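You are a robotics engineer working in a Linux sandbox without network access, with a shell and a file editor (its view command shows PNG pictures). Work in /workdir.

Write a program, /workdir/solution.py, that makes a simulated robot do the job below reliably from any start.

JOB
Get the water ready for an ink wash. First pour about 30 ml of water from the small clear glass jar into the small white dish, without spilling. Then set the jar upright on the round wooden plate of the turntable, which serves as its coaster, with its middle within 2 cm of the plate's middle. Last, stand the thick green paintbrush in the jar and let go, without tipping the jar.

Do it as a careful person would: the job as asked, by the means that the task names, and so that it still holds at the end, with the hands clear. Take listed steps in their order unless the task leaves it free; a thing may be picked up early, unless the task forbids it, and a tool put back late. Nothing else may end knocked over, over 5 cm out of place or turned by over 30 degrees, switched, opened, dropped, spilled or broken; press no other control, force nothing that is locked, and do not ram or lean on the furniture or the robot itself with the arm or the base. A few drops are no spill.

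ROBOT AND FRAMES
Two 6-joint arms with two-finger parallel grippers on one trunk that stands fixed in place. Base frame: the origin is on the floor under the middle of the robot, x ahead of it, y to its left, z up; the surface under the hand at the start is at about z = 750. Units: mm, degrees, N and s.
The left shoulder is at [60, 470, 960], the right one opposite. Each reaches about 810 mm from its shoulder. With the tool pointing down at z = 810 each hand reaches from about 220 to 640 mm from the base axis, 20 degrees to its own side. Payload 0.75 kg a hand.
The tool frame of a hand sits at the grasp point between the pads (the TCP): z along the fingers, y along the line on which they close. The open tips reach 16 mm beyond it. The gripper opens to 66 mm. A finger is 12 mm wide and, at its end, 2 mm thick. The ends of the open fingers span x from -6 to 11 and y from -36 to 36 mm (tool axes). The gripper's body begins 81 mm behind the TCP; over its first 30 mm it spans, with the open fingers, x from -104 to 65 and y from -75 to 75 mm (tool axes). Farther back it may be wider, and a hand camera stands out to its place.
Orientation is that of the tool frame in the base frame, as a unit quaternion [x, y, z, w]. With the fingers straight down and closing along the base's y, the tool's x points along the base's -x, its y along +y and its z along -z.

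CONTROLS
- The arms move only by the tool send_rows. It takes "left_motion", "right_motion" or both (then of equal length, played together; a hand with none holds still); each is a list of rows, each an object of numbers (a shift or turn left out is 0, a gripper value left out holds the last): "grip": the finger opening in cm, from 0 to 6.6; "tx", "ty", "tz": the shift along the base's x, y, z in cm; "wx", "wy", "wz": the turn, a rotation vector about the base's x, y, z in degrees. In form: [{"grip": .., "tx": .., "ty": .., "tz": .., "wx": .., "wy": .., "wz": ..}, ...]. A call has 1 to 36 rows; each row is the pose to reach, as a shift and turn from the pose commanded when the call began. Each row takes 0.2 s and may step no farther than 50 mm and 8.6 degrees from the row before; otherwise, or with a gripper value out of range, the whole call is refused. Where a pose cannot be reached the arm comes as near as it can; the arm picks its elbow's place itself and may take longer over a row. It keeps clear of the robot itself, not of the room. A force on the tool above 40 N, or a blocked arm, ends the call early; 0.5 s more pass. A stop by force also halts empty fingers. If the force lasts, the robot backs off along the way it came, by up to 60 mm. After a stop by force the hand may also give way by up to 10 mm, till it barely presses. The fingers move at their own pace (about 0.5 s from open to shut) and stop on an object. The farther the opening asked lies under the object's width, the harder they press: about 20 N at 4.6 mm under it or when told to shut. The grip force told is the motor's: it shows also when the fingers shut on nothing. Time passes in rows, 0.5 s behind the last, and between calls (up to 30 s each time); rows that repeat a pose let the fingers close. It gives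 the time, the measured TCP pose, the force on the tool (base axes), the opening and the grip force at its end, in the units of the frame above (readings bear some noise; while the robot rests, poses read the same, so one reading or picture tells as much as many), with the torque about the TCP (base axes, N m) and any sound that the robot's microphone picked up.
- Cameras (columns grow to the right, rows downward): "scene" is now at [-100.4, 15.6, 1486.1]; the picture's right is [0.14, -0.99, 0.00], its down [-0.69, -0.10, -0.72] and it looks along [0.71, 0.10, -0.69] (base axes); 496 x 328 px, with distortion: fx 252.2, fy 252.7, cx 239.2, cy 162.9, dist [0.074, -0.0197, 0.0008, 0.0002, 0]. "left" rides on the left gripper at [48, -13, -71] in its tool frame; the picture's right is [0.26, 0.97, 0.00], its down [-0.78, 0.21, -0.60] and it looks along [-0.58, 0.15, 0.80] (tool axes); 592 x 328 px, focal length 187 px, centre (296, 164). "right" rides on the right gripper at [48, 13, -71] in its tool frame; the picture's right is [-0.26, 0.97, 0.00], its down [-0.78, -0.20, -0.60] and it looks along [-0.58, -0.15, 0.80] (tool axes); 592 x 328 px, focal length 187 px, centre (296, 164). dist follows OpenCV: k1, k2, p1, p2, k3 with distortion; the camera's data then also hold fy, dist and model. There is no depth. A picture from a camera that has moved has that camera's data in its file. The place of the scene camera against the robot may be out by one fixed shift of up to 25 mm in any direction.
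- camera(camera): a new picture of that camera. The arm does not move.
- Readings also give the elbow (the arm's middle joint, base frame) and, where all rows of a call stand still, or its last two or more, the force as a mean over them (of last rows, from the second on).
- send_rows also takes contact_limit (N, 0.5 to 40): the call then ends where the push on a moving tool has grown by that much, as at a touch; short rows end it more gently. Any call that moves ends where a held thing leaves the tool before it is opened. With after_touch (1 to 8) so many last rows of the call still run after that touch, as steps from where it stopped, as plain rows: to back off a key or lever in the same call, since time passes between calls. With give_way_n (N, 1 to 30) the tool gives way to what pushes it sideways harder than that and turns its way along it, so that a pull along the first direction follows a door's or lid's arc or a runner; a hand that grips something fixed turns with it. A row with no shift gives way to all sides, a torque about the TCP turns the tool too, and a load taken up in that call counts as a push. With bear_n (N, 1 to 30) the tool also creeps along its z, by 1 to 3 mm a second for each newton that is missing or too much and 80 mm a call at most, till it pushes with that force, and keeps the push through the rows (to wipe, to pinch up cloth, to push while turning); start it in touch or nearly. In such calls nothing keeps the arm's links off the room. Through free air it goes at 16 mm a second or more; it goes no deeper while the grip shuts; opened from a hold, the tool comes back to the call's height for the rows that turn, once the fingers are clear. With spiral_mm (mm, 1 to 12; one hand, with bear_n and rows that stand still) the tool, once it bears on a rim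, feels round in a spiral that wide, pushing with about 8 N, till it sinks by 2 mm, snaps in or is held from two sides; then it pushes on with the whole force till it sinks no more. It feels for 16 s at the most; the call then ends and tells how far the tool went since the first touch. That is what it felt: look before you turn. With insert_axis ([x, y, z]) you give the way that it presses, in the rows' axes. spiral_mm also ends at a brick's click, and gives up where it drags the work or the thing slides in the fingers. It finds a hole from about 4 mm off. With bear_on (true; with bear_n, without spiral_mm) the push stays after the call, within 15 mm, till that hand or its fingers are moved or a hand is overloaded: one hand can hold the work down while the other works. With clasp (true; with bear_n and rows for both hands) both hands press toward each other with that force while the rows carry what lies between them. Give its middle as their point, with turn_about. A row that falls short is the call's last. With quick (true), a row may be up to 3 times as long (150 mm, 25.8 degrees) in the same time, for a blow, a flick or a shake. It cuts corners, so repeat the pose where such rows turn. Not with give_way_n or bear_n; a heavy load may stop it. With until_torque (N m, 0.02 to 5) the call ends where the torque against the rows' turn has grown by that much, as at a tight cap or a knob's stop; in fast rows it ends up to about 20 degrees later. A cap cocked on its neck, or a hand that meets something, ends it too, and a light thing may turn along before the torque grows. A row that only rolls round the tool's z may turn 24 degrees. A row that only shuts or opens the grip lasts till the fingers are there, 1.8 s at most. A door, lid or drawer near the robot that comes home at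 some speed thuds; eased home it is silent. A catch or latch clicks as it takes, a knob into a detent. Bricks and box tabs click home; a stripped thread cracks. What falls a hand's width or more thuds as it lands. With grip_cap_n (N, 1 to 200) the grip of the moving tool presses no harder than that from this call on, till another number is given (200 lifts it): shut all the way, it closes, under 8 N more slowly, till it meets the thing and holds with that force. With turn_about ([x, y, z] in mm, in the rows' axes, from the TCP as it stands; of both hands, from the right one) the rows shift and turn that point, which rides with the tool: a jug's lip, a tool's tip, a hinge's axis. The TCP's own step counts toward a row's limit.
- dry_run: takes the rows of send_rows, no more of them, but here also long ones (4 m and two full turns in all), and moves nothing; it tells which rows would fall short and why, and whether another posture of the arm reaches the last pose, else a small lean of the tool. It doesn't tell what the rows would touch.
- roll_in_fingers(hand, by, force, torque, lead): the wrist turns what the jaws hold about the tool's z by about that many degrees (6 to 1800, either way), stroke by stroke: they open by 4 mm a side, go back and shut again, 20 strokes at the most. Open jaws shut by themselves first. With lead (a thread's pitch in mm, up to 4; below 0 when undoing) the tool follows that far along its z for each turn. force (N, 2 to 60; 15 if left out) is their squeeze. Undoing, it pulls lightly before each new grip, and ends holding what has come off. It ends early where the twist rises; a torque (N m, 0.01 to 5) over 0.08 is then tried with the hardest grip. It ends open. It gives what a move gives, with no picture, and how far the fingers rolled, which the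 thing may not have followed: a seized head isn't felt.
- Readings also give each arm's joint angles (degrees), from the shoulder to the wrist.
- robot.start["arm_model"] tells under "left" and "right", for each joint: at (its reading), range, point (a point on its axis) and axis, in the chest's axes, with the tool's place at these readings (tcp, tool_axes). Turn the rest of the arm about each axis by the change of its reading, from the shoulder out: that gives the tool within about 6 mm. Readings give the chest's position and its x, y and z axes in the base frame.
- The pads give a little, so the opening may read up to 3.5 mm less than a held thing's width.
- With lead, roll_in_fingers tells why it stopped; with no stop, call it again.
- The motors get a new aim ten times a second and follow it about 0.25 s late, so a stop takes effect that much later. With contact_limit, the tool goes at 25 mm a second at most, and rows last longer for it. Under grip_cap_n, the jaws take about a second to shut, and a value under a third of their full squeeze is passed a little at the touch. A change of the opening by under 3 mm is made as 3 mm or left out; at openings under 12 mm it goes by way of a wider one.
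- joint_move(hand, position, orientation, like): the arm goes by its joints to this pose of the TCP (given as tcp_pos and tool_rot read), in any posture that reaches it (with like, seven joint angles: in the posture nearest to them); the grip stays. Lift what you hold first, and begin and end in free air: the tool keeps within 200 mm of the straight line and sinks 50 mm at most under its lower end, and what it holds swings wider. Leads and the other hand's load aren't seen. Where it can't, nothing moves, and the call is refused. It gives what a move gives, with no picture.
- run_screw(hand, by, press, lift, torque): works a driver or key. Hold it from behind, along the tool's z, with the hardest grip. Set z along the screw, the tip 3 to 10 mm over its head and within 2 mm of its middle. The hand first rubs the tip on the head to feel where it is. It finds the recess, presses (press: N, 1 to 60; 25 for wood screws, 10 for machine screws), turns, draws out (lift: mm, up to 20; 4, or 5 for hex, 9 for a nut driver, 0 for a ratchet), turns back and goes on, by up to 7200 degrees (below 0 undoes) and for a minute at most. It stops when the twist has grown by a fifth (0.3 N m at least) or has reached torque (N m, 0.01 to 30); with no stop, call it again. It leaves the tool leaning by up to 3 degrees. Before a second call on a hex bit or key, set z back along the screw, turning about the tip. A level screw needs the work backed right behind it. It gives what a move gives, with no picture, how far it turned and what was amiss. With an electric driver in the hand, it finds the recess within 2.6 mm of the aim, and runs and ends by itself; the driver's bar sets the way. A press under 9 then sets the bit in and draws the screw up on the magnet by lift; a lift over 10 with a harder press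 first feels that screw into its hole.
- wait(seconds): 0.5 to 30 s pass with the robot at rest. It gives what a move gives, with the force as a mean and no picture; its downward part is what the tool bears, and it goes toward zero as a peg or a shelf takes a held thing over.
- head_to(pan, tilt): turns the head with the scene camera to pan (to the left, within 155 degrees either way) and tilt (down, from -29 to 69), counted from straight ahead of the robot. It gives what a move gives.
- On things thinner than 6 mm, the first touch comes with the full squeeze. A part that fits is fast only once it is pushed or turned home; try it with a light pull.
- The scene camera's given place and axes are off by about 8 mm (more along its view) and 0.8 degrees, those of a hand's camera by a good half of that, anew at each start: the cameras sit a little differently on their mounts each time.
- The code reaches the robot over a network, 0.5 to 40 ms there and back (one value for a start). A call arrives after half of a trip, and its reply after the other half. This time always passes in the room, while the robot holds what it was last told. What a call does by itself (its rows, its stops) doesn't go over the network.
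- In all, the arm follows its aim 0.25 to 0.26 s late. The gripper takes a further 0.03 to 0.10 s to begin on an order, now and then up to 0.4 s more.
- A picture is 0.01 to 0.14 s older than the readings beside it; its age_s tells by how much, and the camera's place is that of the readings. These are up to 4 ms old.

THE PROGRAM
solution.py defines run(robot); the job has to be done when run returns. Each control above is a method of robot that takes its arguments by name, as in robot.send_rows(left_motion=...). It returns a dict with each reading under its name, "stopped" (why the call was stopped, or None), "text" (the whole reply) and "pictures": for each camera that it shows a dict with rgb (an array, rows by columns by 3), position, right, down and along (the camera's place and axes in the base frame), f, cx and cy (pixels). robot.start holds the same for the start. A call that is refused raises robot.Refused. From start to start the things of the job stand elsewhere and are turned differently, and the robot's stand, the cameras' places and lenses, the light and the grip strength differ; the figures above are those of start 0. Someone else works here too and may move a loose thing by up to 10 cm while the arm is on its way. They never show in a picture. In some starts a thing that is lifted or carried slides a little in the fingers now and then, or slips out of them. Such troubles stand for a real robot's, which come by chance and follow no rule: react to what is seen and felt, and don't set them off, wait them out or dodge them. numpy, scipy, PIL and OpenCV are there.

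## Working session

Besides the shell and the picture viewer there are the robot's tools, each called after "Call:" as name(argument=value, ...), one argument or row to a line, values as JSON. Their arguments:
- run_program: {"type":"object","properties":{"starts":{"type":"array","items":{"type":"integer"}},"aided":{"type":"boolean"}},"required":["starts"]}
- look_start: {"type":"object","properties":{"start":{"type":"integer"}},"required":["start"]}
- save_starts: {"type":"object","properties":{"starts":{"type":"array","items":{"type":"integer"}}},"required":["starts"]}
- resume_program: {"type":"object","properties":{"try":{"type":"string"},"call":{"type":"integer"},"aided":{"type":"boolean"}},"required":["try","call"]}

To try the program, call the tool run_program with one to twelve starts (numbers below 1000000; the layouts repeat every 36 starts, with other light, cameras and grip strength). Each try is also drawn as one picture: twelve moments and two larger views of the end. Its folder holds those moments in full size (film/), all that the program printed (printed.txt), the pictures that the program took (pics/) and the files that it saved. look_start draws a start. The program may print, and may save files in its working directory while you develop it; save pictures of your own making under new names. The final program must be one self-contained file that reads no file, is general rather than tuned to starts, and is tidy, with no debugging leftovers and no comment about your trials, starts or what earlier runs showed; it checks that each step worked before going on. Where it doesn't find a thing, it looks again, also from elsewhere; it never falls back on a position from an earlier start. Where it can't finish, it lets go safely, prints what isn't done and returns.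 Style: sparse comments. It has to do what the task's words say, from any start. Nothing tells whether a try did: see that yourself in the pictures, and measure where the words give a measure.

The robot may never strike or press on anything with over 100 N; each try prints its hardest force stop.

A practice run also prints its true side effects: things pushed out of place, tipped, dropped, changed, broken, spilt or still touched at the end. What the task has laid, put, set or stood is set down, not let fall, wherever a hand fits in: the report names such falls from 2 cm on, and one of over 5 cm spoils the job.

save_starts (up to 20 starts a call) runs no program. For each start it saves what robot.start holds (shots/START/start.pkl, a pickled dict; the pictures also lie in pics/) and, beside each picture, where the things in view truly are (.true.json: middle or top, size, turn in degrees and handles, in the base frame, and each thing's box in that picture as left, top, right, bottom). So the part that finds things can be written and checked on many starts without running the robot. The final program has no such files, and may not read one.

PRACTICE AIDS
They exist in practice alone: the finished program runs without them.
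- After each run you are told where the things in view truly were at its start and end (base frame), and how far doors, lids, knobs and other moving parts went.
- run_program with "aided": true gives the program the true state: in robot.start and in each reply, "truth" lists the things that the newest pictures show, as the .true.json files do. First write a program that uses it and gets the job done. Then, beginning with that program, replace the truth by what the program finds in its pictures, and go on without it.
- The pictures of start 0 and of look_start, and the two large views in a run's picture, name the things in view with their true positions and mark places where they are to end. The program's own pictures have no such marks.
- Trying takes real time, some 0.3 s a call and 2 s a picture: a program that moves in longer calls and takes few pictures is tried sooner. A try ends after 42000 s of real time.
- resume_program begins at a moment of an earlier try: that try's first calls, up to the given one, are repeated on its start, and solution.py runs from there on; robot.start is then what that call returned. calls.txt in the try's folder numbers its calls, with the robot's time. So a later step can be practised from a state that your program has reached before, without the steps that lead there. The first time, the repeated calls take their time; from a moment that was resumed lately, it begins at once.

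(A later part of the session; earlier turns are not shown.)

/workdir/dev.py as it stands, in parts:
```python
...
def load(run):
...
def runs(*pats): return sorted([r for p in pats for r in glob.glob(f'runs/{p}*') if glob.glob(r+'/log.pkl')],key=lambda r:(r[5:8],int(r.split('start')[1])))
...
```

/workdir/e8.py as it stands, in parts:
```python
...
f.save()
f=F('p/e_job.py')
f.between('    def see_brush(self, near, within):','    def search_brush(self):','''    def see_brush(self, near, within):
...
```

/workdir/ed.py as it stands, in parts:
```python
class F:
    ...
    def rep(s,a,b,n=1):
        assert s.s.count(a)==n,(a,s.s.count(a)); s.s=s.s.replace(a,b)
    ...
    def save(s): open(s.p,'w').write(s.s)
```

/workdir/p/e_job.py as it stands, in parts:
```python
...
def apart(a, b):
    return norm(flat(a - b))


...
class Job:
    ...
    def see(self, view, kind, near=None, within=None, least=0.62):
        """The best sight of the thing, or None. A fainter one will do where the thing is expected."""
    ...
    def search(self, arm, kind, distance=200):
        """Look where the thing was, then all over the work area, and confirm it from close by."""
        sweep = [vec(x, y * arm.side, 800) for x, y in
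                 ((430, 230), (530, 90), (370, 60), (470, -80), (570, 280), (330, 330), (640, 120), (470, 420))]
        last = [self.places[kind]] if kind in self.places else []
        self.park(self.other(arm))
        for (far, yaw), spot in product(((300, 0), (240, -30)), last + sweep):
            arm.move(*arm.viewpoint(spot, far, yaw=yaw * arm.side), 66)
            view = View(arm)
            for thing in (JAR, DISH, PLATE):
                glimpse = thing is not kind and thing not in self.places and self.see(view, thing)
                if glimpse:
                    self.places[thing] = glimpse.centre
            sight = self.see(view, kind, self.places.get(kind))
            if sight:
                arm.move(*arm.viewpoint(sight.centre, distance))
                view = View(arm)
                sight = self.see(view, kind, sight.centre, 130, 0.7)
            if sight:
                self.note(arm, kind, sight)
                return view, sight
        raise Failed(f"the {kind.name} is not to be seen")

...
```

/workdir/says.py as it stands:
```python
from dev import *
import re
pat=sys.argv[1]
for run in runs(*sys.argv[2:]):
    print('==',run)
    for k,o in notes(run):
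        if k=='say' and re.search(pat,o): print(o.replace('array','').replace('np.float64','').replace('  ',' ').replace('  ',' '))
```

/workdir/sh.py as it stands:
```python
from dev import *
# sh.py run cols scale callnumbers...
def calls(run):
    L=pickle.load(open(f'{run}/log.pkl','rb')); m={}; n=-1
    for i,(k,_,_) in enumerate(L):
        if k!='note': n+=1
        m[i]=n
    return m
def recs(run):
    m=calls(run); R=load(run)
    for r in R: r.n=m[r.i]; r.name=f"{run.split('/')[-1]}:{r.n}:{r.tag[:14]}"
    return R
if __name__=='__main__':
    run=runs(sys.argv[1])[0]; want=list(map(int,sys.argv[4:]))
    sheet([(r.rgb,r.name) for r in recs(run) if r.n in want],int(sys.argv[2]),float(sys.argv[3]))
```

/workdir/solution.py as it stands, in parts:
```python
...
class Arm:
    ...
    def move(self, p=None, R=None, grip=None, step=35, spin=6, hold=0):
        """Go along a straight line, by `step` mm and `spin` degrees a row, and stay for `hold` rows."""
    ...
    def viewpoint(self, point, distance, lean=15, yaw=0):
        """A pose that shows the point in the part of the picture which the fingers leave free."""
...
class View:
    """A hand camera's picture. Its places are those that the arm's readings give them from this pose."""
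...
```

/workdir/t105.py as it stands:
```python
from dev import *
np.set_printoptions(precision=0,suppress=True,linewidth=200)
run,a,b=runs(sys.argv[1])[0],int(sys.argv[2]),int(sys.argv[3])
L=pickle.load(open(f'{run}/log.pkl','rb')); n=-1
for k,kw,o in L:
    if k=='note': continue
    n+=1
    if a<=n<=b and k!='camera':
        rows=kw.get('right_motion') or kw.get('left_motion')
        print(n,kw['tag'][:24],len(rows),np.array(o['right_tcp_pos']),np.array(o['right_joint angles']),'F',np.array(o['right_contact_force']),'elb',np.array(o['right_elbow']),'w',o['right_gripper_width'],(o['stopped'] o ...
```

Call:
run_program(
  starts=[7,12,2,4,10,15],
  aided=true,
)

```text
start 7: the program ran to its end; ended at 352 s after 159 calls; force stops 1, the hardest at 46 N; side effects: water jar tipped; spilled 149 ml or g; water jar was dropped, not set down; something was spilt; picture: runs/080_start7/film.png
truly, at the start (base frame, mm): water jar middle [518.0, 61.0, 794.0], turned 0.0 degrees; mixing dish middle [576.0, 248.0, 765.0], turned -97.0 degrees; turntable top [520.0, -100.0, 795.0], turned -90.0 degrees; ink brush middle [520.0, -250.0, 756.0], turned -90.0 degrees; turntable plate middle [520.0, -100.0, 788.0], turned to -0.0 degrees (shut 0.0, open 360.0)
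truly, at the end (base frame, mm): water jar middle [329.0, -131.0, 35.0], turned 49.0 degrees; mixing dish middle [576.0, 248.0, 765.0], turned -97.0 degrees; turntable top [520.0, -100.0, 795.0], turned -82.0 degrees; ink brush middle [520.0, -250.0, 756.0], turned -90.0 degrees; turntable plate middle [520.0, -100.0, 788.0], turned to 8.5 degrees (shut 0.0, open 360.0); light box switch middle [709.0, -684.0, 775.0], turned to -10.0 degrees (shut -10.0, open 10.0); copy sheet middle [807.0, -504.0, 775.0], its own corners [[722.0, -385.0, 780.0], [722.0, -624.0, 774.0], [892.0, -624.0, 774.0], [892.0, -384.0, 774.0]], 100% lying open; leaf drawing middle [810.0, -500.0, 774.0], its own corners [[736.0, -395.0, 774.0], [736.0, -605.0, 774.0], [884.0, -605.0, 774.0], [884.0, -395.0, 774.0]], 100% lying open; light box middle [810.0, -520.0, 763.0], turned -90.0 degrees; dimmer dial middle [749.0, -684.0, 780.0], turned to 0.0 degrees (shut 0.0, open 240.0)
truly, parts that move: turntable plate turns from 0 (shut) to 360 (open) degrees: -0 at the start, -0 to 8.5 on the way, 8.5 at the end; dimmer dial turns from 0 (shut) to 240 (open) degrees: 0 at the start, 0 to 0 on the way, 0 at the end; light box switch turns from -10 (shut) to 10 (open) degrees: -10 at the start, -10 to -10 on the way, -10 at the end
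   STOP 43 stopped in row 3 (left hand): the held thing left the tool; the commanded pose is now the measured one
recover 43 ['put_on_plate', 'carry', 'go']
   STOP 78 stopped in row 3 (left hand): the held thing left the tool; the commanded pose is now the measured one
   TXT 78 ['heard: thud']
recover 78 ['put_on_plate', 'carry', 'go']
   STOP 99 stopped in row 3 (left hand): the force on the tool passed its limit at 46 N (the readings are from after the stop); the commanded pose is now the measured one
Traceback (most recent call last):
  File "solution.py", line 1088, in place_jar
    self.search(self.jar_hand(), JAR)
    ~~~~~~~~~~~^^^^^^^^^^^^^^^^^^^^^^
  File "solution.py", line 668, in search
    raise Failed(f"the {kind.name} is not to be seen")
<run_path>.Failed: the jar is not to be seen

During handling of the above exception, another exception occurred:

Traceback (most recent call last):
  File "solution.py", line 1476, in run
    try: _run(s)
         ~~~~^^^
  File "solution.py", line 1397, in run
    job.attempt(job.place_jar, 5); job.done.add(PLACING)
    ~~~~~~~~~~~^^^^^^^^^^^^^^^^^^
  File "solution.py", line 1373, in attempt
    return work()
  File "solution.py", line 1090, in place_jar
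    self.search(self.other(self.jar_hand()), JAR)
    ~~~~~~~~~~~^^^^^^^^^^^^^^^^^^^^^^^^^^^^^^^^^^
  File "solution.py", line 668, in search
    raise Failed(f"the {kind.name} is not to be seen")
<run_path>.Failed: the jar is not to be seen

start 12: the program ran to its end; ended at 303 s after 129 calls; force stops 0; side effects: water jar tipped; spilled 142 ml or g; something was spilt; picture: runs/080_start12/film.png
truly, at the start (base frame, mm): water jar middle [467.0, 70.0, 794.0], turned -104.0 degrees; mixing dish middle [372.0, 345.0, 765.0], turned 67.0 degrees; turntable top [420.0, -100.0, 795.0], turned -90.0 degrees; ink brush middle [420.0, -250.0, 756.0], turned -90.0 degrees; turntable plate middle [420.0, -100.0, 788.0], turned to -0.0 degrees (shut 0.0, open 360.0)
truly, at the end (base frame, mm): water jar middle [367.0, 84.0, 785.0], turned -160.0 degrees; mixing dish middle [372.0, 345.0, 765.0], turned 67.0 degrees; turntable top [420.0, -101.0, 795.0], turned -90.0 degrees; ink brush middle [420.0, -250.0, 756.0], turned -90.0 degrees; leaf drawing middle [710.0, -500.0, 774.0], its own corners [[636.0, -395.0, 774.0], [636.0, -605.0, 774.0], [784.0, -605.0, 774.0], [784.0, -395.0, 774.0]], 100% lying open; copy sheet middle [707.0, -504.0, 775.0], its own corners [[622.0, -384.0, 780.0], [622.0, -624.0, 774.0], [792.0, -624.0, 774.0], [792.0, -384.0, 774.0]], 100% lying open; ruler middle [710.0, -255.0, 751.0], turned 2.0 degrees; light box middle [710.0, -520.0, 763.0], turned -90.0 degrees; ink brush middle [725.0, -184.0, 754.0], turned -95.0 degrees; dip pen middle [715.0, -127.0, 754.0], turned 95.0 degrees; sponge middle [940.0, -330.0, 766.0]; graphite pencil middle [716.0, -73.0, 754.0], turned -2.0 degrees; dimmer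 dial middle [649.0, -684.0, 780.0], turned to 0.0 degrees (shut 0.0, open 240.0); turntable plate middle [420.0, -101.0, 788.0], turned to 0.2 degrees (shut 0.0, open 360.0); model turntable middle [420.0, -101.0, 765.0], turned -90.0 degrees
truly, parts that move: turntable plate turns from 0 (shut) to 360 (open) degrees: -0 at the start, -0 to 0.2 on the way, 0.2 at the end; dimmer dial turns from 0 (shut) to 240 (open) degrees: 0 at the start, 0 to 0 on the way, 0 at the end; light box switch turns from -10 (shut) to 10 (open) degrees: -10 at the start, -10 to -10 on the way, -10 at the end
   STOP 44 stopped in row 3 (left hand): the held thing left the tool; the commanded pose is now the measured one
recover 44 ['put_on_plate', 'carry', 'go']
Traceback (most recent call last):
  File "solution.py", line 1088, in place_jar
    self.search(self.jar_hand(), JAR)
    ~~~~~~~~~~~^^^^^^^^^^^^^^^^^^^^^^
  File "solution.py", line 668, in search
    raise Failed(f"the {kind.name} is not to be seen")
<run_path>.Failed: the jar is not to be seen

During handling of the above exception, another exception occurred:

Traceback (most recent call last):
  File "solution.py", line 1476, in run
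    try: _run(s)
         ~~~~^^^
  File "solution.py", line 1397, in run
    job.attempt(job.place_jar, 5); job.done.add(PLACING)
    ~~~~~~~~~~~^^^^^^^^^^^^^^^^^^
  File "solution.py", line 1373, in attempt
    return work()
  File "solution.py", line 1090, in place_jar
    self.search(self.other(self.jar_hand()), JAR)
    ~~~~~~~~~~~^^^^^^^^^^^^^^^^^^^^^^^^^^^^^^^^^^
  File "solution.py", line 668, in search
    raise Failed(f"the {kind.name} is not to be seen")
<run_path>.Failed: the jar is not to be seen

start 2: the program ran to its end; ended at 330 s after 244 calls; force stops 0; side effects: brush green was dropped, not set down; picture: runs/080_start2/film.png
truly, at the start (base frame, mm): water jar middle [408.0, 38.0, 794.0], turned 32.0 degrees; mixing dish middle [510.0, 286.0, 765.0], turned -79.0 degrees; turntable top [470.0, -100.0, 795.0], turned -90.0 degrees; ink brush middle [470.0, -250.0, 756.0], turned -90.0 degrees; turntable plate middle [470.0, -100.0, 788.0], turned to -0.0 degrees (shut 0.0, open 360.0)
truly, at the end (base frame, mm): water jar middle [469.0, -98.0, 839.0], turned 20.0 degrees; mixing dish middle [510.0, 286.0, 765.0], turned -79.0 degrees; turntable top [470.0, -100.0, 795.0], turned -85.0 degrees; ink brush middle [475.0, -80.0, 880.0], turned 20.0 degrees
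truly, parts that move: turntable plate turns from 0 (shut) to 360 (open) degrees: -0 at the start, -0 to 5.7 on the way, 4.8 at the end
   TXT 85 ['heard: thud']
drop u=0.12 88 brush [  60. -105.  756.] yaw -52.0 tilt 92 tt [ 470. -100.] 4.0 jar [0. 2.]
   TXT 151 ['heard: thud']
drop u=0.03 154 brush [  48. -127.  756.] yaw -60.0 tilt 92 tt [ 470. -100.] 4.0 jar [0. 2.]
   TXT 182 ['heard: thud']
drop u=0.47 184 brush [ 42. -82. 801.] yaw -21.0 tilt 92 tt [ 470. -100.] 5.1 jar [0. 2.]
end 244 brush [  5.  20. 880.] yaw 20.0 tilt 31 tt [ 470. -100.] 4.8 jar [-1.  2.]

start 4: the program ran to its end; ended at 324 s after 237 calls; force stops 0; side effects: none; picture: runs/080_start4/film.png
truly, at the start (base frame, mm): water jar middle [360.0, 80.0, 794.0], turned -39.0 degrees; mixing dish middle [578.0, 336.0, 765.0], turned -92.0 degrees; turntable top [470.0, -100.0, 795.0], turned -90.0 degrees; ink brush middle [470.0, -250.0, 756.0], turned -90.0 degrees; turntable plate middle [470.0, -100.0, 788.0], turned to -0.0 degrees (shut 0.0, open 360.0)
truly, at the end (base frame, mm): water jar middle [464.0, -101.0, 839.0], turned -54.0 degrees; mixing dish middle [578.0, 336.0, 765.0], turned -92.0 degrees; turntable top [470.0, -100.0, 795.0], turned -89.0 degrees; ink brush middle [471.0, -83.0, 880.0], turned -47.0 degrees; turntable plate middle [470.0, -100.0, 788.0], turned to 0.9 degrees (shut 0.0, open 360.0)
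truly, parts that move: turntable plate turns from 0 (shut) to 360 (open) degrees: -0 at the start, -0.1 to 3.8 on the way, 0.9 at the end
drop u=0.15 92 brush [  -2. -170.  756.] yaw -75.0 tilt 92 tt [ 470. -100.] -0.1 jar [-6. -1.]
drop u=0.29 119 brush [   0. -144.  756.] yaw -69.0 tilt 92 tt [ 470. -100.] -0.1 jar [-6. -1.]
   TXT 143 ['heard: thud']
drop u=0.37 145 brush [ 41. -35. 801.] yaw -6.0 tilt 92 tt [ 470. -100.] 1.9 jar [-6. -1.]
end 237 brush [  1.  17. 880.] yaw -47.0 tilt 32 tt [ 470. -100.] 0.9 jar [-6. -1.]

start 10: the program ran to its end; ended at 377 s after 282 calls; force stops 0; side effects: none; picture: runs/080_start10/film.png
truly, at the start (base frame, mm): water jar middle [492.0, 65.0, 794.0], turned 95.0 degrees; mixing dish middle [506.0, 271.0, 765.0], turned -126.0 degrees; turntable top [470.0, -150.0, 795.0], turned -90.0 degrees; ink brush middle [470.0, -300.0, 756.0], turned -90.0 degrees; turntable plate middle [470.0, -150.0, 788.0], turned to -0.0 degrees (shut 0.0, open 360.0)
truly, at the end (base frame, mm): water jar middle [470.0, -149.0, 839.0], turned 76.0 degrees; mixing dish middle [506.0, 271.0, 765.0], turned -126.0 degrees; turntable top [470.0, -150.0, 795.0], turned -99.0 degrees; ink brush middle [476.0, -132.0, 880.0], turned 28.0 degrees; turntable plate middle [470.0, -150.0, 788.0], turned to -9.2 degrees (shut 0.0, open 360.0)
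truly, parts that move: turntable plate turns from 0 (shut) to 360 (open) degrees: -0 at the start, -11.4 to 1 on the way, -9.2 at the end
drop u=0.20 128 brush [   7. -148.  756.] yaw -65.0 tilt 92 tt [ 470. -150.] -10.4 jar [0. 1.]
   TXT 154 ['heard: thud']
drop u=0.39 156 brush [ 59. -34. 801.] yaw -5.0 tilt 92 tt [ 470. -150.] -10.2 jar [0. 1.]
drop u=0.22 219 brush [  17. -146.  756.] yaw -69.0 tilt 92 tt [ 470. -150.] -9.2 jar [0. 1.]
end 282 brush [  6.  18. 880.] yaw 28.0 tilt 31 tt [ 470. -150.] -9.2 jar [0. 1.]

start 15: the program ran to its end; ended at 359 s after 274 calls; force stops 0; side effects: brush green was dropped, not set down; picture: runs/080_start15/film.png
truly, at the start (base frame, mm): water jar middle [402.0, 96.0, 794.0], turned -1.0 degrees; mixing dish middle [547.0, 302.0, 765.0], turned -78.0 degrees; turntable top [470.0, -150.0, 795.0], turned -90.0 degrees; ink brush middle [470.0, -300.0, 756.0], turned -90.0 degrees; turntable plate middle [470.0, -150.0, 788.0], turned to -0.0 degrees (shut 0.0, open 360.0)
truly, at the end (base frame, mm): water jar middle [469.0, -150.0, 839.0], turned -18.0 degrees; mixing dish middle [547.0, 302.0, 765.0], turned -78.0 degrees; ink brush middle [474.0, -132.0, 880.0], turned -139.0 degrees; turntable plate middle [470.0, -150.0, 788.0], turned to -3.4 degrees (shut 0.0, open 360.0)
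truly, parts that move: turntable plate turns from 0 (shut) to 360 (open) degrees: -0 at the start, -3.8 to 0.7 on the way, -3.4 at the end
   TXT 114 ['heard: thud']
drop u=0.12 116 brush [ 94. -87. 756.] yaw -50.0 tilt 92 tt [ 470. -150.] -2.4 jar [-1.  0.]
   TXT 139 ['heard: thud']
drop u=0.06 141 brush [110. -74. 756.] yaw -51.0 tilt 92 tt [ 470. -150.] -3.4 jar [-1.  0.]
drop u=0.14 214 brush [  21. -137.  756.] yaw 108.0 tilt 92 tt [ 470. -150.] -3.4 jar [-1.  0.]
end 274 brush [  4.  18. 880.] yaw -139.0 tilt 31 tt [ 470. -150.] -3.4 jar [-1.  0.]
```

```bash
cd /workdir && sed -i "s/np.array(o\['right_tcp_pos'\])/np.array(o[H+'_tcp_pos'])/; s/o\['right_joint angles'\]/o[H+'_joint angles']/; s/o\['right_contact_force'\]/o[H+'_contact_force']/; s/'elb',np.array(o\['right_elbow'\]),//; s/o\['right_gripper_width'\]/o[H+'_gripper_width'],'g',o[H+'_grasp_force'],'t',o['time']/; s/        print(n,kw/        H='right' if kw.get('right_motion') else 'left'\n        print(n,kw/" t105.py && python3 says.py '.' 080_start12 | cut -c1-230 | awk -F'[][]' '$2>=15 && $2<=50'; python3 t105.py 080_start12 24 48; python3 says.py '.' 080_start7 | cut -c1-230 | awk -F'[][]' '$2>=25 && $2<=80'; python3 t105.py 080_start7 30 45;  python3 t105.py 080_start7 66 80
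```

```text
[29] water 37.77 0.74 [ 0.7 0.4 -0. ]
[31] water 38.60 0.80 [-0.6 0.7 0. ]
[33] water 38.85 0.78 [-0.2 0.3 0. ]
[35] in 0.71 0 [ 3.4 -0.6 2.2] [ 0.3 -1.1 0. ] -0.63 [ 0. 0. 0.2 1.1 0.1 -0.6]
[37] held 0.43 [ -5.3 25.5 -11.6] axis [-21.6 -17.3 -50.2] tilt 3.07 w 4.80 wet 0.74 42.35 true [[464.0, 69.0, 795.0], 2]
[40] held 0.47 [ -5.1 25.1 -12.3] axis [-21.3 -17.6 -50.2] tilt 3.49 w 4.80 wet 0.78 42.70 true [[464.0, 69.0, 807.0], 3]
[41] leg [452.5 60.1 832.1] 11.00 [0.8 1.9 2. ]
[42] leg [436.5 63.3 813. ] 11.00 [-1.8 -0.8 -0.4]
[43] held 0.43 [ -5.2 25.1 -12.3] axis [-21. -17.1 -50.5] tilt 0.85 w 4.80 wet 0.69 42.98 true [[436.0, 66.0, 803.0], 3]
[44] RECOVER [' File "solution.py", line 679, in go', ' raise Lost'] ['attempt', 'place_jar', 'put_on_plate', 'carry', 'go']
24 search<place_jar 5 [ 412.  121. 1052.] [45. 16.  0. 72. -1. 76. -0.] F [ 14. -15.   5.] w 66.0 g 0.1 t 48.3 
26 search<place_jar 4 [444.  92. 955.] [45. 27.  0. 72. -0. 65. -0.] F [-15.  13.  -4.] w 66.0 g 0.1 t 52.4 
28 approach_jar<place_jar 4 [431.  92. 925.] [ 40.  22.   0.  90.  22.  44. -14.] F [ 15. -14.  -1.] w 28.0 g 0.1 t 56.4 
30 approach_jar<place_jar 2 [434.  79. 896.] [ 41.  26.   0.  90.  23.  41. -15.] F [-13.  12.   1.] w 28.0 g 0.0 t 60.3 
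32 approach_jar<place_jar 2 [440.  69. 876.] [ 41.  30.   0.  87.  23.  40. -15.] F [-13.  12.   1.] w 28.0 g 0.1 t 63.8 
34 take_jar<place_jar 6 [442.  47. 834.] [ 43.  37.   0.  84.  24.  36. -14.] F [-12.  14.   3.] w 28.0 g 0.0 t 67.9 
36 take_jar<place_jar 5 [443.  46. 834.] [ 43.  37.   0.  84.  24.  36. -14.] F [-12.  12.   3.] w 4.8 g 33.2 t 69.8 
38 go<take_jar 3 [442.  47. 840.] [ 43.  37.   0.  83.  22.  38. -13.] F [ -1.   1. -12.] w 4.8 g 33.0 t 71.4 
39 go<take_jar 2 [443.  45. 846.] [ 43.  36.   0.  82.  22.  39. -13.] F [ -2.   2. -13.] w 4.8 g 33.4 t 72.4 
41 go<carry 2 [435.  44. 846.] [ 43.  37.   0.  82.  26.  41. -17.] F [-16.  13.  -0.] w 4.8 g 32.9 t 73.7 
42 go<carry 2 [416.  44. 844.] [ 44.  35.   0.  86.  28.  40. -18.] F [ 17. -15.  -8.] w 4.8 g 33.0 t 74.7 
44 go<carry 3 [419.  43. 902.] [ 44.  30.   0.  83.  23.  46. -13.] F [ 1. -1.  0.] w 0.0 g 25.7 t 77.1 stopped in row 3 (left hand): the held t
45 release<free_hands 3 [419.  43. 902.] [ 44.  30.   0.  83.  23.  46. -13.] F [-0. -1.  1.] w 28.0 g 0.1 t 78.4 
46 release<free_hands 8 [413.  76. 961.] [ 42.  21.   0.  85.  22.  54. -12.] F [ 12. -11.  -3.] w 28.0 g 0.1 t 80.6 
47 search<place_jar 5 [ 395.  111. 1118.] [47. 18.  0. 56. -1. 91.  0.] F [-14.  17. -14.] w 66.0 g 0.1 t 82.1 
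[29] water 38.65 0.67 [ 0.1 0.1 -0. ]
[31] water 39.61 0.76 [-0.2 -0.1 0. ]
[33] water 40.28 0.77 [-0.7 -0.2 0. ]
[35] in 0.61 0 [-2.7 0.1 3.7] [ 0.7 -0.5 0. ] 1.93 [ 0. -0. 0.3 -2.4 0.3 -2.6]
[37] held 0.45 [ -5.8 25.5 -11.5] axis [-24.6 -17.8 -48.6] tilt 4.20 w 5.30 wet 0.59 41.43 true [[518.0, 60.0, 796.0], 3]
[40] held 0.42 [ -6.2 25.6 -11.5] axis [-24.8 -17.7 -48.5] tilt 3.64 w 5.30 wet 0.60 41.70 true [[518.0, 61.0, 806.0], 3]
[41] leg [488.6 66.8 821.9] 11.00 [2.1 1.4 3.5]
[42] held 0.40 [ -6.2 25.6 -11.5] axis [-24.9 -17.4 -48.6] tilt 0.30 w 5.30 wet 0.63 41.49 true [[488.0, 61.0, 808.0], 1]
[43] RECOVER [' File "solution.py", line 679, in go', ' raise Lost'] ['attempt', 'place_jar', 'put_on_plate', 'carry', 'go']
[63] water 39.19 0.75 [-1.6 0.4 0. ]
[65] water 38.95 0.65 [-1.9 1.2 0. ]
[67] water 39.03 0.61 [-0.4 0.9 -0. ]
[69] in 0.71 0 [-1.9 -0.4 1.9] [ 0.4 -0.2 0. ] 0.59 [ 0. -0.1 0.4 -2. 0.6 -3.5]
[71] held 0.45 [-5.9 25.7 -9.7] axis [-24.5 -16.9 -49. ] tilt 2.01 w 5.10 wet 0.66 41.39 true [[449.0, 35.0, 795.0], 2]
[75] held 0.42 [-5.9 25.6 -9.7] axis [-24.1 -17.2 -49. ] tilt 2.28 w 5.10 wet 0.57 41.97 true [[444.0, 49.0, 808.0], 2]
[76] leg [434.6 50.9 822.2] 11.00 [ 0.7 1.8 -0.5]
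[77] held 0.43 [-6. 25.6 -9.9] axis [-24.4 -17.1 -48.9] tilt 0.44 w 5.10 wet 0.61 41.55 true [[434.0, 47.0, 805.0], 1]
[78] RECOVER [' File "solution.py", line 679, in go', ' raise Lost'] ['attempt', 'place_jar', 'put_on_plate', 'carry', 'go']
30 approach_jar<place_jar 2 [487.  76. 896.] [ 37.  32.   0.  82.  27.  39. -13.] F [-13.  11.   1.] w 27.9 g 0.0 t 54.5 
32 approach_jar<place_jar 2 [490.  62. 874.] [ 38.  35.   0.  80.  27.  37. -13.] F [-14.  12.   2.] w 27.9 g 0.0 t 57.8 
34 take_jar<place_jar 6 [501.  42. 835.] [ 39.  43.   0.  74.  26.  35. -12.] F [-14.  14.   4.] w 27.9 g 0.0 t 61.7 
36 take_jar<place_jar 5 [500.  40. 835.] [ 40.  43.   0.  74.  26.  35. -11.] F [-15.  12.   3.] w 5.3 g 31.7 t 63.5 
38 go<take_jar 3 [499.  41. 839.] [ 40.  43.   0.  74.  25.  36. -10.] F [  1.  -0. -13.] w 5.3 g 32.3 t 65.2 
39 go<take_jar 2 [500.  40. 846.] [40. 42.  0. 73. 24. 37. -9.] F [ -2.   2. -13.] w 5.3 g 32.0 t 66.2 
41 go<carry 3 [471.  42. 849.] [ 40.  39.   0.  79.  32.  38. -16.] F [ 18. -15.  -9.] w 5.3 g 32.4 t 67.6 
43 go<carry 3 [474.  38. 906.] [ 40.  35.   0.  76.  27.  44. -10.] F [ 1. -1.  0.] w 0.0 g 25.1 t 69.8 stopped in row 3 (left hand): the held t
44 release<free_hands 3 [474.  38. 906.] [ 40.  35.   0.  76.  27.  44. -10.] F [ 5. -5.  1.] w 27.9 g 0.0 t 71.2 
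45 release<free_hands 8 [463.  74. 962.] [ 38.  25.   0.  80.  26.  49. -10.] F [ 15. -13.  -1.] w 27.9 g 0.1 t 73.3 
66 approach_jar<place_jar 2 [420.  41. 877.] [ 44.  30.   0.  89.  28.  35. -14.] F [-11.  12.   3.] w 27.9 g 0.0 t 109.1 
68 take_jar<place_jar 6 [430.  19. 836.] [ 46.  38.   0.  84.  29.  32. -14.] F [-12.  14.   4.] w 27.9 g 0.1 t 112.9 
70 take_jar<place_jar 5 [429.  17. 836.] [ 46.  38.   0.  84.  29.  32. -13.] F [-8. 10.  4.] w 5.1 g 32.1 t 114.7 
72 go<take_jar 3 [428.  18. 842.] [ 46.  37.   0.  83.  28.  34. -13.] F [  1.  -2. -13.] w 5.1 g 32.0 t 116.5 
73 go<take_jar 2 [429.  18. 847.] [ 46.  37.   0.  83.  27.  35. -12.] F [ -2.   1. -12.] w 5.1 g 32.2 t 117.4 
74 go<take_jar 2 [424.  31. 849.] [ 45.  35.   0.  86.  28.  34. -14.] F [ 16. -17.  -8.] w 5.1 g 32.5 t 118.4 
76 go<carry 1 [416.  30. 847.] [ 45.  34.   0.  87.  32.  35. -16.] F [ 15. -16. -10.] w 5.1 g 31.9 t 119.5 
78 go<carry 3 [418.  25. 908.] [ 45.  29.   0.  84.  29.  41. -12.] F [-1. -1.  0.] w 0.0 g 24.7 t 121.9 stopped in row 3 (left hand): the held t
79 release<free_hands 3 [418.  25. 908.] [ 45.  29.   0.  84.  29.  41. -12.] F [ 3. -2.  1.] w 27.9 g 0.0 t 123.3 
80 release<free_hands 8 [410.  61. 964.] [ 42.  20.   0.  87.  27.  48. -11.] F [ 14. -14.  -2.] w 27.9 g 0.0 t 125.4 
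```

```bash
cd /workdir && python3 says.py '.' 080_start7 | cut -c1-200 | awk -F'[][]' '$2>=79 && $2<=104'; python3 t105.py 080_start7 80 104; python3 - <<'E'
from sh import *
for r in recs(runs('080_start7')[0]):
    if 44<=r.n<=104: print(r.name, r.T.get('water jar',{}).get('centre'), r.T.get('water jar',{}).get('tilt'))
E
rm -f v/a.png; python3 sh.py 080_start7 3 0.9 82 84 86 88 90 92 94 96 98 100
```

```text
80 release<free_hands 8 [410.  61. 964.] [ 42.  20.   0.  87.  27.  48. -11.] F [ 14. -14.  -2.] w 27.9 g 0.0 t 125.4 
81 search<place_jar 5 [ 388.   92. 1120.] [48. 20.  0. 53.  2. 91.  3.] F [-14.  17. -14.] w 65.9 g 0.1 t 126.9 
83 search<place_jar 6 [ 364.  265. 1021.] [ 33.  -8.   0. 109.   2.  63.   3.] F [12. -9.  5.] w 65.9 g 0.1 t 130.7 
85 search<place_jar 5 [ 472.  126. 1000.] [39. 26.  0. 66.  2. 74.  4.] F [-16.  14.  -7.] w 65.9 g 0.0 t 135.8 
87 search<place_jar 5 [ 322.  111. 1020.] [53.  6.  0. 92.  2. 66.  4.] F [ 12. -14.   4.] w 65.9 g 0.0 t 142.5 
89 search<place_jar 4 [402.  -2. 984.] [53. 29.  0. 66.  3. 60.  2.] F [-12.  17.  -3.] w 65.9 g 0.1 t 148.6 
91 search<place_jar 10 [ 501.  295. 1025.] [21. 11.  0. 84.  1. 68.  4.] F [-4.  1. -8.] w 65.9 g 0.1 t 155.8 
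93 search<place_jar 7 [ 265.  360. 1014.] [ 26. -35.   0. 131.   2.  67.   3.] F [10. -3.  4.] w 65.9 g 0.1 t 161.2 
95 search<place_jar 11 [563. 156. 991.] [31. 37.  0. 50.  2. 74.  4.] F [-24.  15.  -8.] w 65.9 g 0.1 t 167.6 
97 search<place_jar 11 [691.   2. 887.] [36. 69.  0. 37. -7. -4. 12.] F [-20.  23.   7.] w 65.9 g 0.1 t 174.8 
99 search<place_jar 16 [676.  20. 870.] [36. 63.  0. 50.  2. -7.  4.] F [-20.  14.   5.] w 65.9 g 0.1 t 175.9 stopped in row 3 (left hand): the force 
101 search<place_jar 12 [ 431.   94. 1061.] [  40.   24.    0.   58. -165.  -82.  145.] F [-0.  0. -9.] w 65.9 g 0.0 t 179.8 
103 search<place_jar 6 [404. 268. 962.] [  25.    3.    0.  107. -167.  -59.  140.] F [14. -7.  2.] w 65.9 g 0.1 t 184.7 
080_start7:47:search<place_j [449.0, 36.0, 794.0] 0
080_start7:49:search<place_j [449.0, 36.0, 794.0] 0
080_start7:51:search<place_j [449.0, 36.0, 794.0] 0
080_start7:53:search<place_j [449.0, 36.0, 794.0] 0
080_start7:55:search<place_j [449.0, 36.0, 794.0] 0
080_start7:57:search<place_j [449.0, 36.0, 794.0] 0
080_start7:59:search<place_j [449.0, 36.0, 794.0] 0
080_start7:61:search<place_j [449.0, 36.0, 794.0] 0
080_start7:63:approach_jar<p [449.0, 36.0, 794.0] 0
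080_start7:65:approach_jar<p [449.0, 36.0, 794.0] 0
080_start7:67:approach_jar<p [449.0, 36.0, 794.0] 0
080_start7:69:take_jar<place [449.0, 36.0, 794.0] 0
080_start7:71:watch_jar<take [449.0, 35.0, 795.0] 2
080_start7:75:watch_jar<take [444.0, 49.0, 808.0] 2
080_start7:77:watch_jar<carr [434.0, 47.0, 805.0] 1
080_start7:82:search<place_j [329.0, -131.0, 35.0] 90
080_start7:84:search<place_j [329.0, -131.0, 35.0] 90
080_start7:86:search<place_j [329.0, -131.0, 35.0] 90
080_start7:88:search<place_j [329.0, -131.0, 35.0] 90
080_start7:90:search<place_j [329.0, -131.0, 35.0] 90
080_start7:92:search<place_j [329.0, -131.0, 35.0] 90
080_start7:94:search<place_j [329.0, -131.0, 35.0] 90
080_start7:96:search<place_j [329.0, -131.0, 35.0] 90
080_start7:98:search<place_j [329.0, -131.0, 35.0] 90
080_start7:100:search<place_j [329.0, -131.0, 35.0] 90
080_start7:102:search<place_j [329.0, -131.0, 35.0] 90
080_start7:104:search<place_j [329.0, -131.0, 35.0] 90
```

View /workdir/v/a.png

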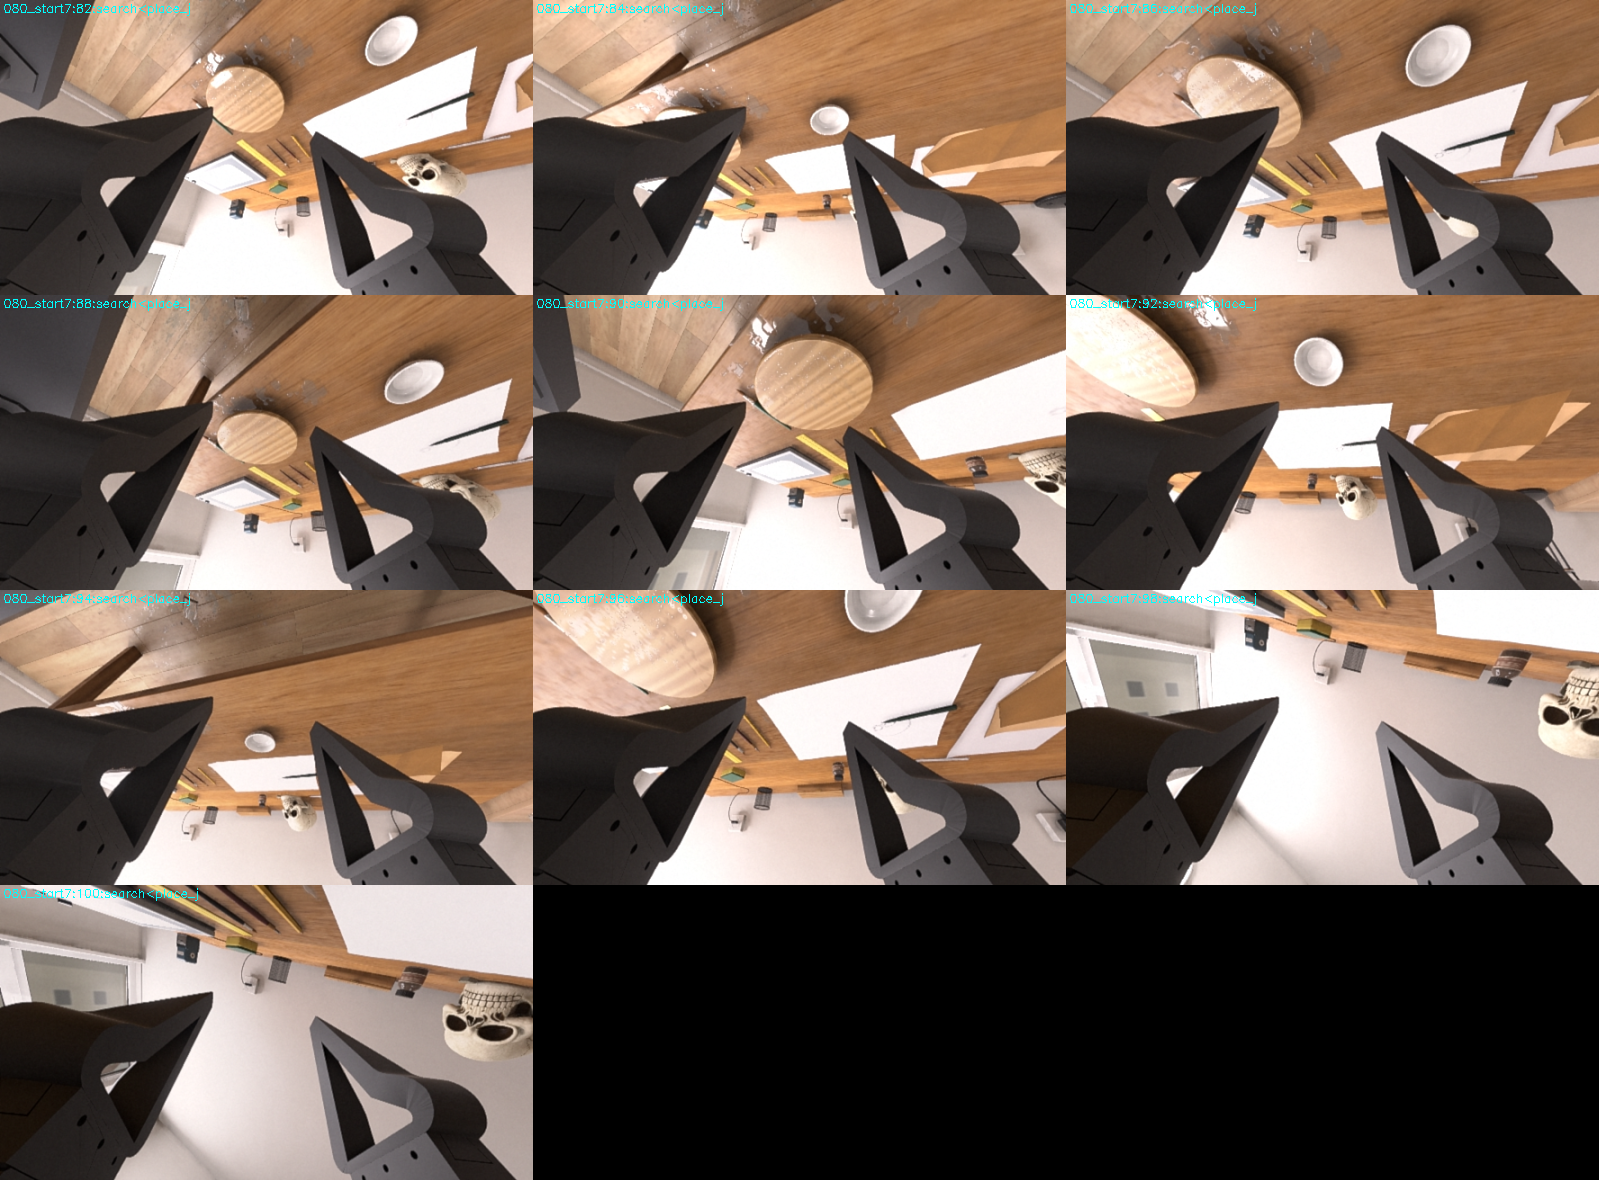

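```bash
cd /workdir && PYTHONPATH=. python3 - <<'E'
from ed import F
f=F('p/e_job.py')
f.rep('''            if sight:
                arm.move(*arm.viewpoint(sight.centre, distance))
                view = View(arm)
                sight = self.see(view, kind, sight.centre, 130, 0.7)
            if sight:
''','''            if not sight or apart(sight.centre, arm.shoulder) > 860:
                continue
            arm.move(*arm.viewpoint(sight.centre, distance))
            view = View(arm)
            sight = self.see(view, kind, sight.centre, 130, 0.7)
            if sight:
''')
f.save()
E
python3 - <<'E'
import json,glob,math
m=0
for f in glob.glob('/workdir/shots/*/pics/000_scene.true.json'):
    d=json.load(open(f)); d=d if isinstance(d,list) else d.get('things',d)
    for t in d:
        if t['name'] in('turntable plate','water jar','mixing dish'):
            c=t['centre']; m=max(m,math.hypot(c[0]-60,c[1]-470))
print('farthest from left shoulder',m)
E
python3 final.py; wc -l solution.py; md5sum solution.py; cp solution.py final_081.py; rm -rf p_081; cp -r p p_081; diff final_068.py solution.py | grep -c '^[<>]'; grep -n "say(\|SPY\|#dbg\|pickle\|open(" solution.py
```

```text
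farthest from left shoulder 743.3034373659252
undefined set()
unused {None, 'run', '_', '__init__'}
unused attrs set()
1379 lines
1379 solution.py
14121430316d1b2fd6d77cfdb16e6db6  solution.py
217
```

Call:
run_program(
  starts=[407,408,409,410,411,412,413,414,415,416,417,418],
)

```text
start 407: the program ran to its end; ended at 228 s after 151 calls; force stops 0; side effects: none; picture: runs/081_start407/film.png
truly, at the start (base frame, mm): water jar middle [550.0, 73.0, 794.0], turned 64.0 degrees; mixing dish middle [398.0, 314.0, 765.0], turned 118.0 degrees; turntable top [470.0, -100.0, 795.0], turned -90.0 degrees; ink brush middle [470.0, -250.0, 756.0], turned -90.0 degrees; turntable plate middle [470.0, -100.0, 788.0], turned to -0.0 degrees (shut 0.0, open 360.0)
truly, at the end (base frame, mm): water jar middle [471.0, -99.0, 839.0], turned 39.0 degrees; mixing dish middle [398.0, 314.0, 765.0], turned 118.0 degrees; turntable top [470.0, -100.0, 795.0], turned -85.0 degrees; ink brush middle [478.0, -82.0, 880.0], turned -69.0 degrees; turntable plate middle [470.0, -100.0, 788.0], turned to 4.7 degrees (shut 0.0, open 360.0)
truly, parts that move: turntable plate turns from 0 (shut) to 360 (open) degrees: -0 at the start, -0 to 4.7 on the way, 4.7 at the end
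The dish holds about 31 ml.

start 408: the program ran to its end; ended at 238 s after 151 calls; force stops 0; side effects: none; picture: runs/081_start408/film.png
truly, at the start (base frame, mm): water jar middle [467.0, 70.0, 794.0], turned -104.0 degrees; mixing dish middle [372.0, 345.0, 765.0], turned 67.0 degrees; turntable top [420.0, -100.0, 795.0], turned -90.0 degrees; ink brush middle [420.0, -250.0, 756.0], turned -90.0 degrees; turntable plate middle [420.0, -100.0, 788.0], turned to -0.0 degrees (shut 0.0, open 360.0)
truly, at the end (base frame, mm): water jar middle [420.0, -100.0, 839.0], turned -118.0 degrees; mixing dish middle [372.0, 345.0, 765.0], turned 67.0 degrees; turntable top [420.0, -100.0, 795.0], turned -78.0 degrees; ink brush middle [421.0, -81.0, 880.0], turned -79.0 degrees; turntable plate middle [420.0, -100.0, 788.0], turned to 12.2 degrees (shut 0.0, open 360.0)
truly, parts that move: turntable plate turns from 0 (shut) to 360 (open) degrees: -0 at the start, -0 to 12.2 on the way, 12.2 at the end
The dish holds about 31 ml.

start 409: the program ran to its end; ended at 229 s after 152 calls; force stops 0; side effects: none; picture: runs/081_start409/film.png
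truly, at the start (base frame, mm): water jar middle [577.0, 110.0, 794.0], turned -26.0 degrees; mixing dish middle [401.0, 268.0, 765.0], turned 89.0 degrees; turntable top [470.0, -100.0, 795.0], turned -90.0 degrees; ink brush middle [470.0, -250.0, 756.0], turned -90.0 degrees; turntable plate middle [470.0, -100.0, 788.0], turned to -0.0 degrees (shut 0.0, open 360.0)
truly, at the end (base frame, mm): water jar middle [474.0, -99.0, 839.0], turned -48.0 degrees; mixing dish middle [401.0, 268.0, 765.0], turned 89.0 degrees; turntable top [470.0, -100.0, 795.0], turned -98.0 degrees; ink brush middle [483.0, -83.0, 880.0], turned -51.0 degrees
truly, parts that move: turntable plate turns from 0 (shut) to 360 (open) degrees: -0 at the start, -8.2 to -0 on the way, -8.2 at the end
The dish holds about 33 ml.

start 410: the program ran to its end; ended at 203 s after 136 calls; force stops 0; side effects: none; picture: runs/081_start410/film.png
truly, at the start (base frame, mm): water jar middle [411.0, 146.0, 794.0], turned -116.0 degrees; mixing dish middle [359.0, 347.0, 765.0], turned -19.0 degrees; turntable top [420.0, -50.0, 795.0], turned -90.0 degrees; ink brush middle [420.0, -200.0, 756.0], turned -90.0 degrees; turntable plate middle [420.0, -50.0, 788.0], turned to -0.0 degrees (shut 0.0, open 360.0)
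truly, at the end (base frame, mm): water jar middle [419.0, -52.0, 839.0], turned -132.0 degrees; mixing dish middle [359.0, 347.0, 765.0], turned -19.0 degrees; turntable top [420.0, -50.0, 795.0], turned -87.0 degrees; ink brush middle [420.0, -34.0, 880.0], turned -119.0 degrees
truly, parts that move: turntable plate turns from 0 (shut) to 360 (open) degrees: -0 at the start, -0 to 2.5 on the way, 2.5 at the end
The dish holds about 30 ml.

start 411: the program ran to its end; ended at 235 s after 151 calls; force stops 0; side effects: none; picture: runs/081_start411/film.png
truly, at the start (base frame, mm): water jar middle [402.0, 96.0, 794.0], turned -1.0 degrees; mixing dish middle [547.0, 302.0, 765.0], turned -78.0 degrees; turntable top [470.0, -150.0, 795.0], turned -90.0 degrees; ink brush middle [470.0, -300.0, 756.0], turned -90.0 degrees; turntable plate middle [470.0, -150.0, 788.0], turned to -0.0 degrees (shut 0.0, open 360.0)
truly, at the end (base frame, mm): water jar middle [470.0, -147.0, 839.0], turned -2.0 degrees; mixing dish middle [547.0, 302.0, 765.0], turned -78.0 degrees; turntable top [470.0, -150.0, 795.0], turned -91.0 degrees; ink brush middle [476.0, -129.0, 880.0], turned -88.0 degrees; turntable plate middle [470.0, -150.0, 788.0], turned to -0.8 degrees (shut 0.0, open 360.0)
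truly, parts that move: turntable plate turns from 0 (shut) to 360 (open) degrees: -0 at the start, -3 to -0 on the way, -0.8 at the end
The dish holds about 29 ml.

start 412: the program ran to its end; ended at 220 s after 143 calls; force stops 0; side effects: none; picture: runs/081_start412/film.png
truly, at the start (base frame, mm): water jar middle [559.0, 96.0, 794.0], turned 149.0 degrees; mixing dish middle [423.0, 292.0, 765.0], turned -47.0 degrees; turntable top [470.0, -100.0, 795.0], turned -90.0 degrees; ink brush middle [470.0, -250.0, 756.0], turned -90.0 degrees; turntable plate middle [470.0, -100.0, 788.0], turned to -0.0 degrees (shut 0.0, open 360.0)
truly, at the end (base frame, mm): water jar middle [473.0, -98.0, 839.0], turned 126.0 degrees; mixing dish middle [423.0, 292.0, 765.0], turned -47.0 degrees; turntable top [470.0, -100.0, 795.0], turned -83.0 degrees; ink brush middle [480.0, -82.0, 880.0], turned -34.0 degrees
truly, parts that move: turntable plate turns from 0 (shut) to 360 (open) degrees: -0 at the start, -0 to 6.5 on the way, 6.5 at the end
The dish holds about 31 ml.

start 413: the program ran to its end; ended at 175 s after 110 calls; force stops 0; side effects: none; picture: runs/081_start413/film.png
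truly, at the start (base frame, mm): water jar middle [377.0, 104.0, 794.0], turned -3.0 degrees; mixing dish middle [487.0, 263.0, 765.0], turned -43.0 degrees; turntable top [470.0, -50.0, 795.0], turned -90.0 degrees; ink brush middle [470.0, -200.0, 756.0], turned -90.0 degrees; turntable plate middle [470.0, -50.0, 788.0], turned to -0.0 degrees (shut 0.0, open 360.0)
truly, at the end (base frame, mm): water jar middle [473.0, -55.0, 839.0], turned -3.0 degrees; mixing dish middle [487.0, 263.0, 765.0], turned -44.0 degrees; turntable top [470.0, -50.0, 795.0], turned -90.0 degrees; ink brush middle [472.0, -37.0, 880.0], turned -61.0 degrees
truly, parts that move: turntable plate turns from 0 (shut) to 360 (open) degrees: -0 at the start, -0 to -0 on the way, -0 at the end
The dish holds about 30 ml.

start 414: the program ran to its end; ended at 221 s after 140 calls; force stops 0; side effects: none; picture: runs/081_start414/film.png
truly, at the start (base frame, mm): water jar middle [519.0, 156.0, 794.0], turned -64.0 degrees; mixing dish middle [534.0, 320.0, 765.0], turned 173.0 degrees; turntable top [520.0, -50.0, 795.0], turned -90.0 degrees; ink brush middle [520.0, -200.0, 756.0], turned -90.0 degrees; turntable plate middle [520.0, -50.0, 788.0], turned to -0.0 degrees (shut 0.0, open 360.0)
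truly, at the end (base frame, mm): water jar middle [520.0, -50.0, 839.0], turned -83.0 degrees; mixing dish middle [534.0, 320.0, 765.0], turned 173.0 degrees; turntable top [520.0, -50.0, 795.0], turned -92.0 degrees; ink brush middle [527.0, -33.0, 880.0], turned -50.0 degrees
truly, parts that move: turntable plate turns from 0 (shut) to 360 (open) degrees: -0 at the start, -2.4 to 1.4 on the way, -2.4 at the end
The dish holds about 31 ml.

start 415: the program ran to its end; ended at 220 s after 146 calls; force stops 0; side effects: none; picture: runs/081_start415/film.png
truly, at the start (base frame, mm): water jar middle [582.0, 249.0, 794.0], turned 117.0 degrees; mixing dish middle [545.0, 396.0, 765.0], turned 152.0 degrees; turntable top [520.0, -50.0, 795.0], turned -90.0 degrees; ink brush middle [520.0, -200.0, 756.0], turned -90.0 degrees; turntable plate middle [520.0, -50.0, 788.0], turned to -0.0 degrees (shut 0.0, open 360.0)
truly, at the end (base frame, mm): water jar middle [524.0, -49.0, 839.0], turned 82.0 degrees; mixing dish middle [545.0, 396.0, 765.0], turned 152.0 degrees; turntable top [520.0, -50.0, 795.0], turned -93.0 degrees; ink brush middle [526.0, -31.0, 880.0], turned -97.0 degrees
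truly, parts that move: turntable plate turns from 0 (shut) to 360 (open) degrees: -0 at the start, -3 to 0.3 on the way, -3 at the end
The dish holds about 30 ml.

start 416: the program ran to its end; ended at 216 s after 142 calls; force stops 0; side effects: none; picture: runs/081_start416/film.png
truly, at the start (base frame, mm): water jar middle [488.0, 59.0, 794.0], turned 81.0 degrees; mixing dish middle [525.0, 208.0, 765.0], turned -70.0 degrees; turntable top [470.0, -150.0, 795.0], turned -90.0 degrees; ink brush middle [470.0, -300.0, 756.0], turned -90.0 degrees; turntable plate middle [470.0, -150.0, 788.0], turned to -0.0 degrees (shut 0.0, open 360.0)
truly, at the end (base frame, mm): water jar middle [468.0, -148.0, 839.0], turned 60.0 degrees; mixing dish middle [525.0, 208.0, 765.0], turned -70.0 degrees; turntable top [470.0, -150.0, 795.0], turned -87.0 degrees; ink brush middle [469.0, -129.0, 881.0], turned -91.0 degrees; turntable plate middle [470.0, -150.0, 788.0], turned to 2.9 degrees (shut 0.0, open 360.0)
truly, parts that move: turntable plate turns from 0 (shut) to 360 (open) degrees: -0 at the start, -2.3 to 2.9 on the way, 2.9 at the end
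The dish holds about 29 ml.

start 417: the program ran to its end; ended at 264 s after 171 calls; force stops 0; side effects: none; picture: runs/081_start417/film.png
truly, at the start (base frame, mm): water jar middle [551.0, 87.0, 794.0], turned 38.0 degrees; mixing dish middle [551.0, 234.0, 765.0], turned -173.0 degrees; turntable top [470.0, -100.0, 795.0], turned -90.0 degrees; ink brush middle [470.0, -250.0, 756.0], turned -90.0 degrees; turntable plate middle [470.0, -100.0, 788.0], turned to -0.0 degrees (shut 0.0, open 360.0)
truly, at the end (base frame, mm): water jar middle [471.0, -101.0, 839.0], turned 14.0 degrees; mixing dish middle [551.0, 234.0, 765.0], turned -173.0 degrees; turntable top [470.0, -100.0, 795.0], turned -75.0 degrees; ink brush middle [473.0, -82.0, 880.0], turned -87.0 degrees; turntable plate middle [470.0, -100.0, 788.0], turned to 14.6 degrees (shut 0.0, open 360.0)
truly, parts that move: turntable plate turns from 0 (shut) to 360 (open) degrees: -0 at the start, -1 to 16.7 on the way, 14.6 at the end
The dish holds about 32 ml.

start 418: the program ran to its end; ended at 331 s after 215 calls; force stops 0; side effects: spilled 7 ml or g; something was spilt; picture: runs/081_start418/film.png
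truly, at the start (base frame, mm): water jar middle [444.0, 154.0, 794.0], turned 165.0 degrees; mixing dish middle [455.0, 290.0, 765.0], turned 9.0 degrees; turntable top [470.0, -150.0, 795.0], turned -90.0 degrees; ink brush middle [470.0, -300.0, 756.0], turned -90.0 degrees; turntable plate middle [470.0, -150.0, 788.0], turned to -0.0 degrees (shut 0.0, open 360.0)
truly, at the end (base frame, mm): water jar middle [472.0, -150.0, 839.0], turned 162.0 degrees; mixing dish middle [455.0, 290.0, 765.0], turned 9.0 degrees; turntable top [470.0, -150.0, 795.0], turned -88.0 degrees; ink brush middle [478.0, -132.0, 880.0], turned -82.0 degrees; turntable plate middle [470.0, -150.0, 788.0], turned to 2.1 degrees (shut 0.0, open 360.0)
truly, parts that move: turntable plate turns from 0 (shut) to 360 (open) degrees: -0 at the start, -0 to 2.3 on the way, 2.1 at the end
The dish holds about 31 ml.
```

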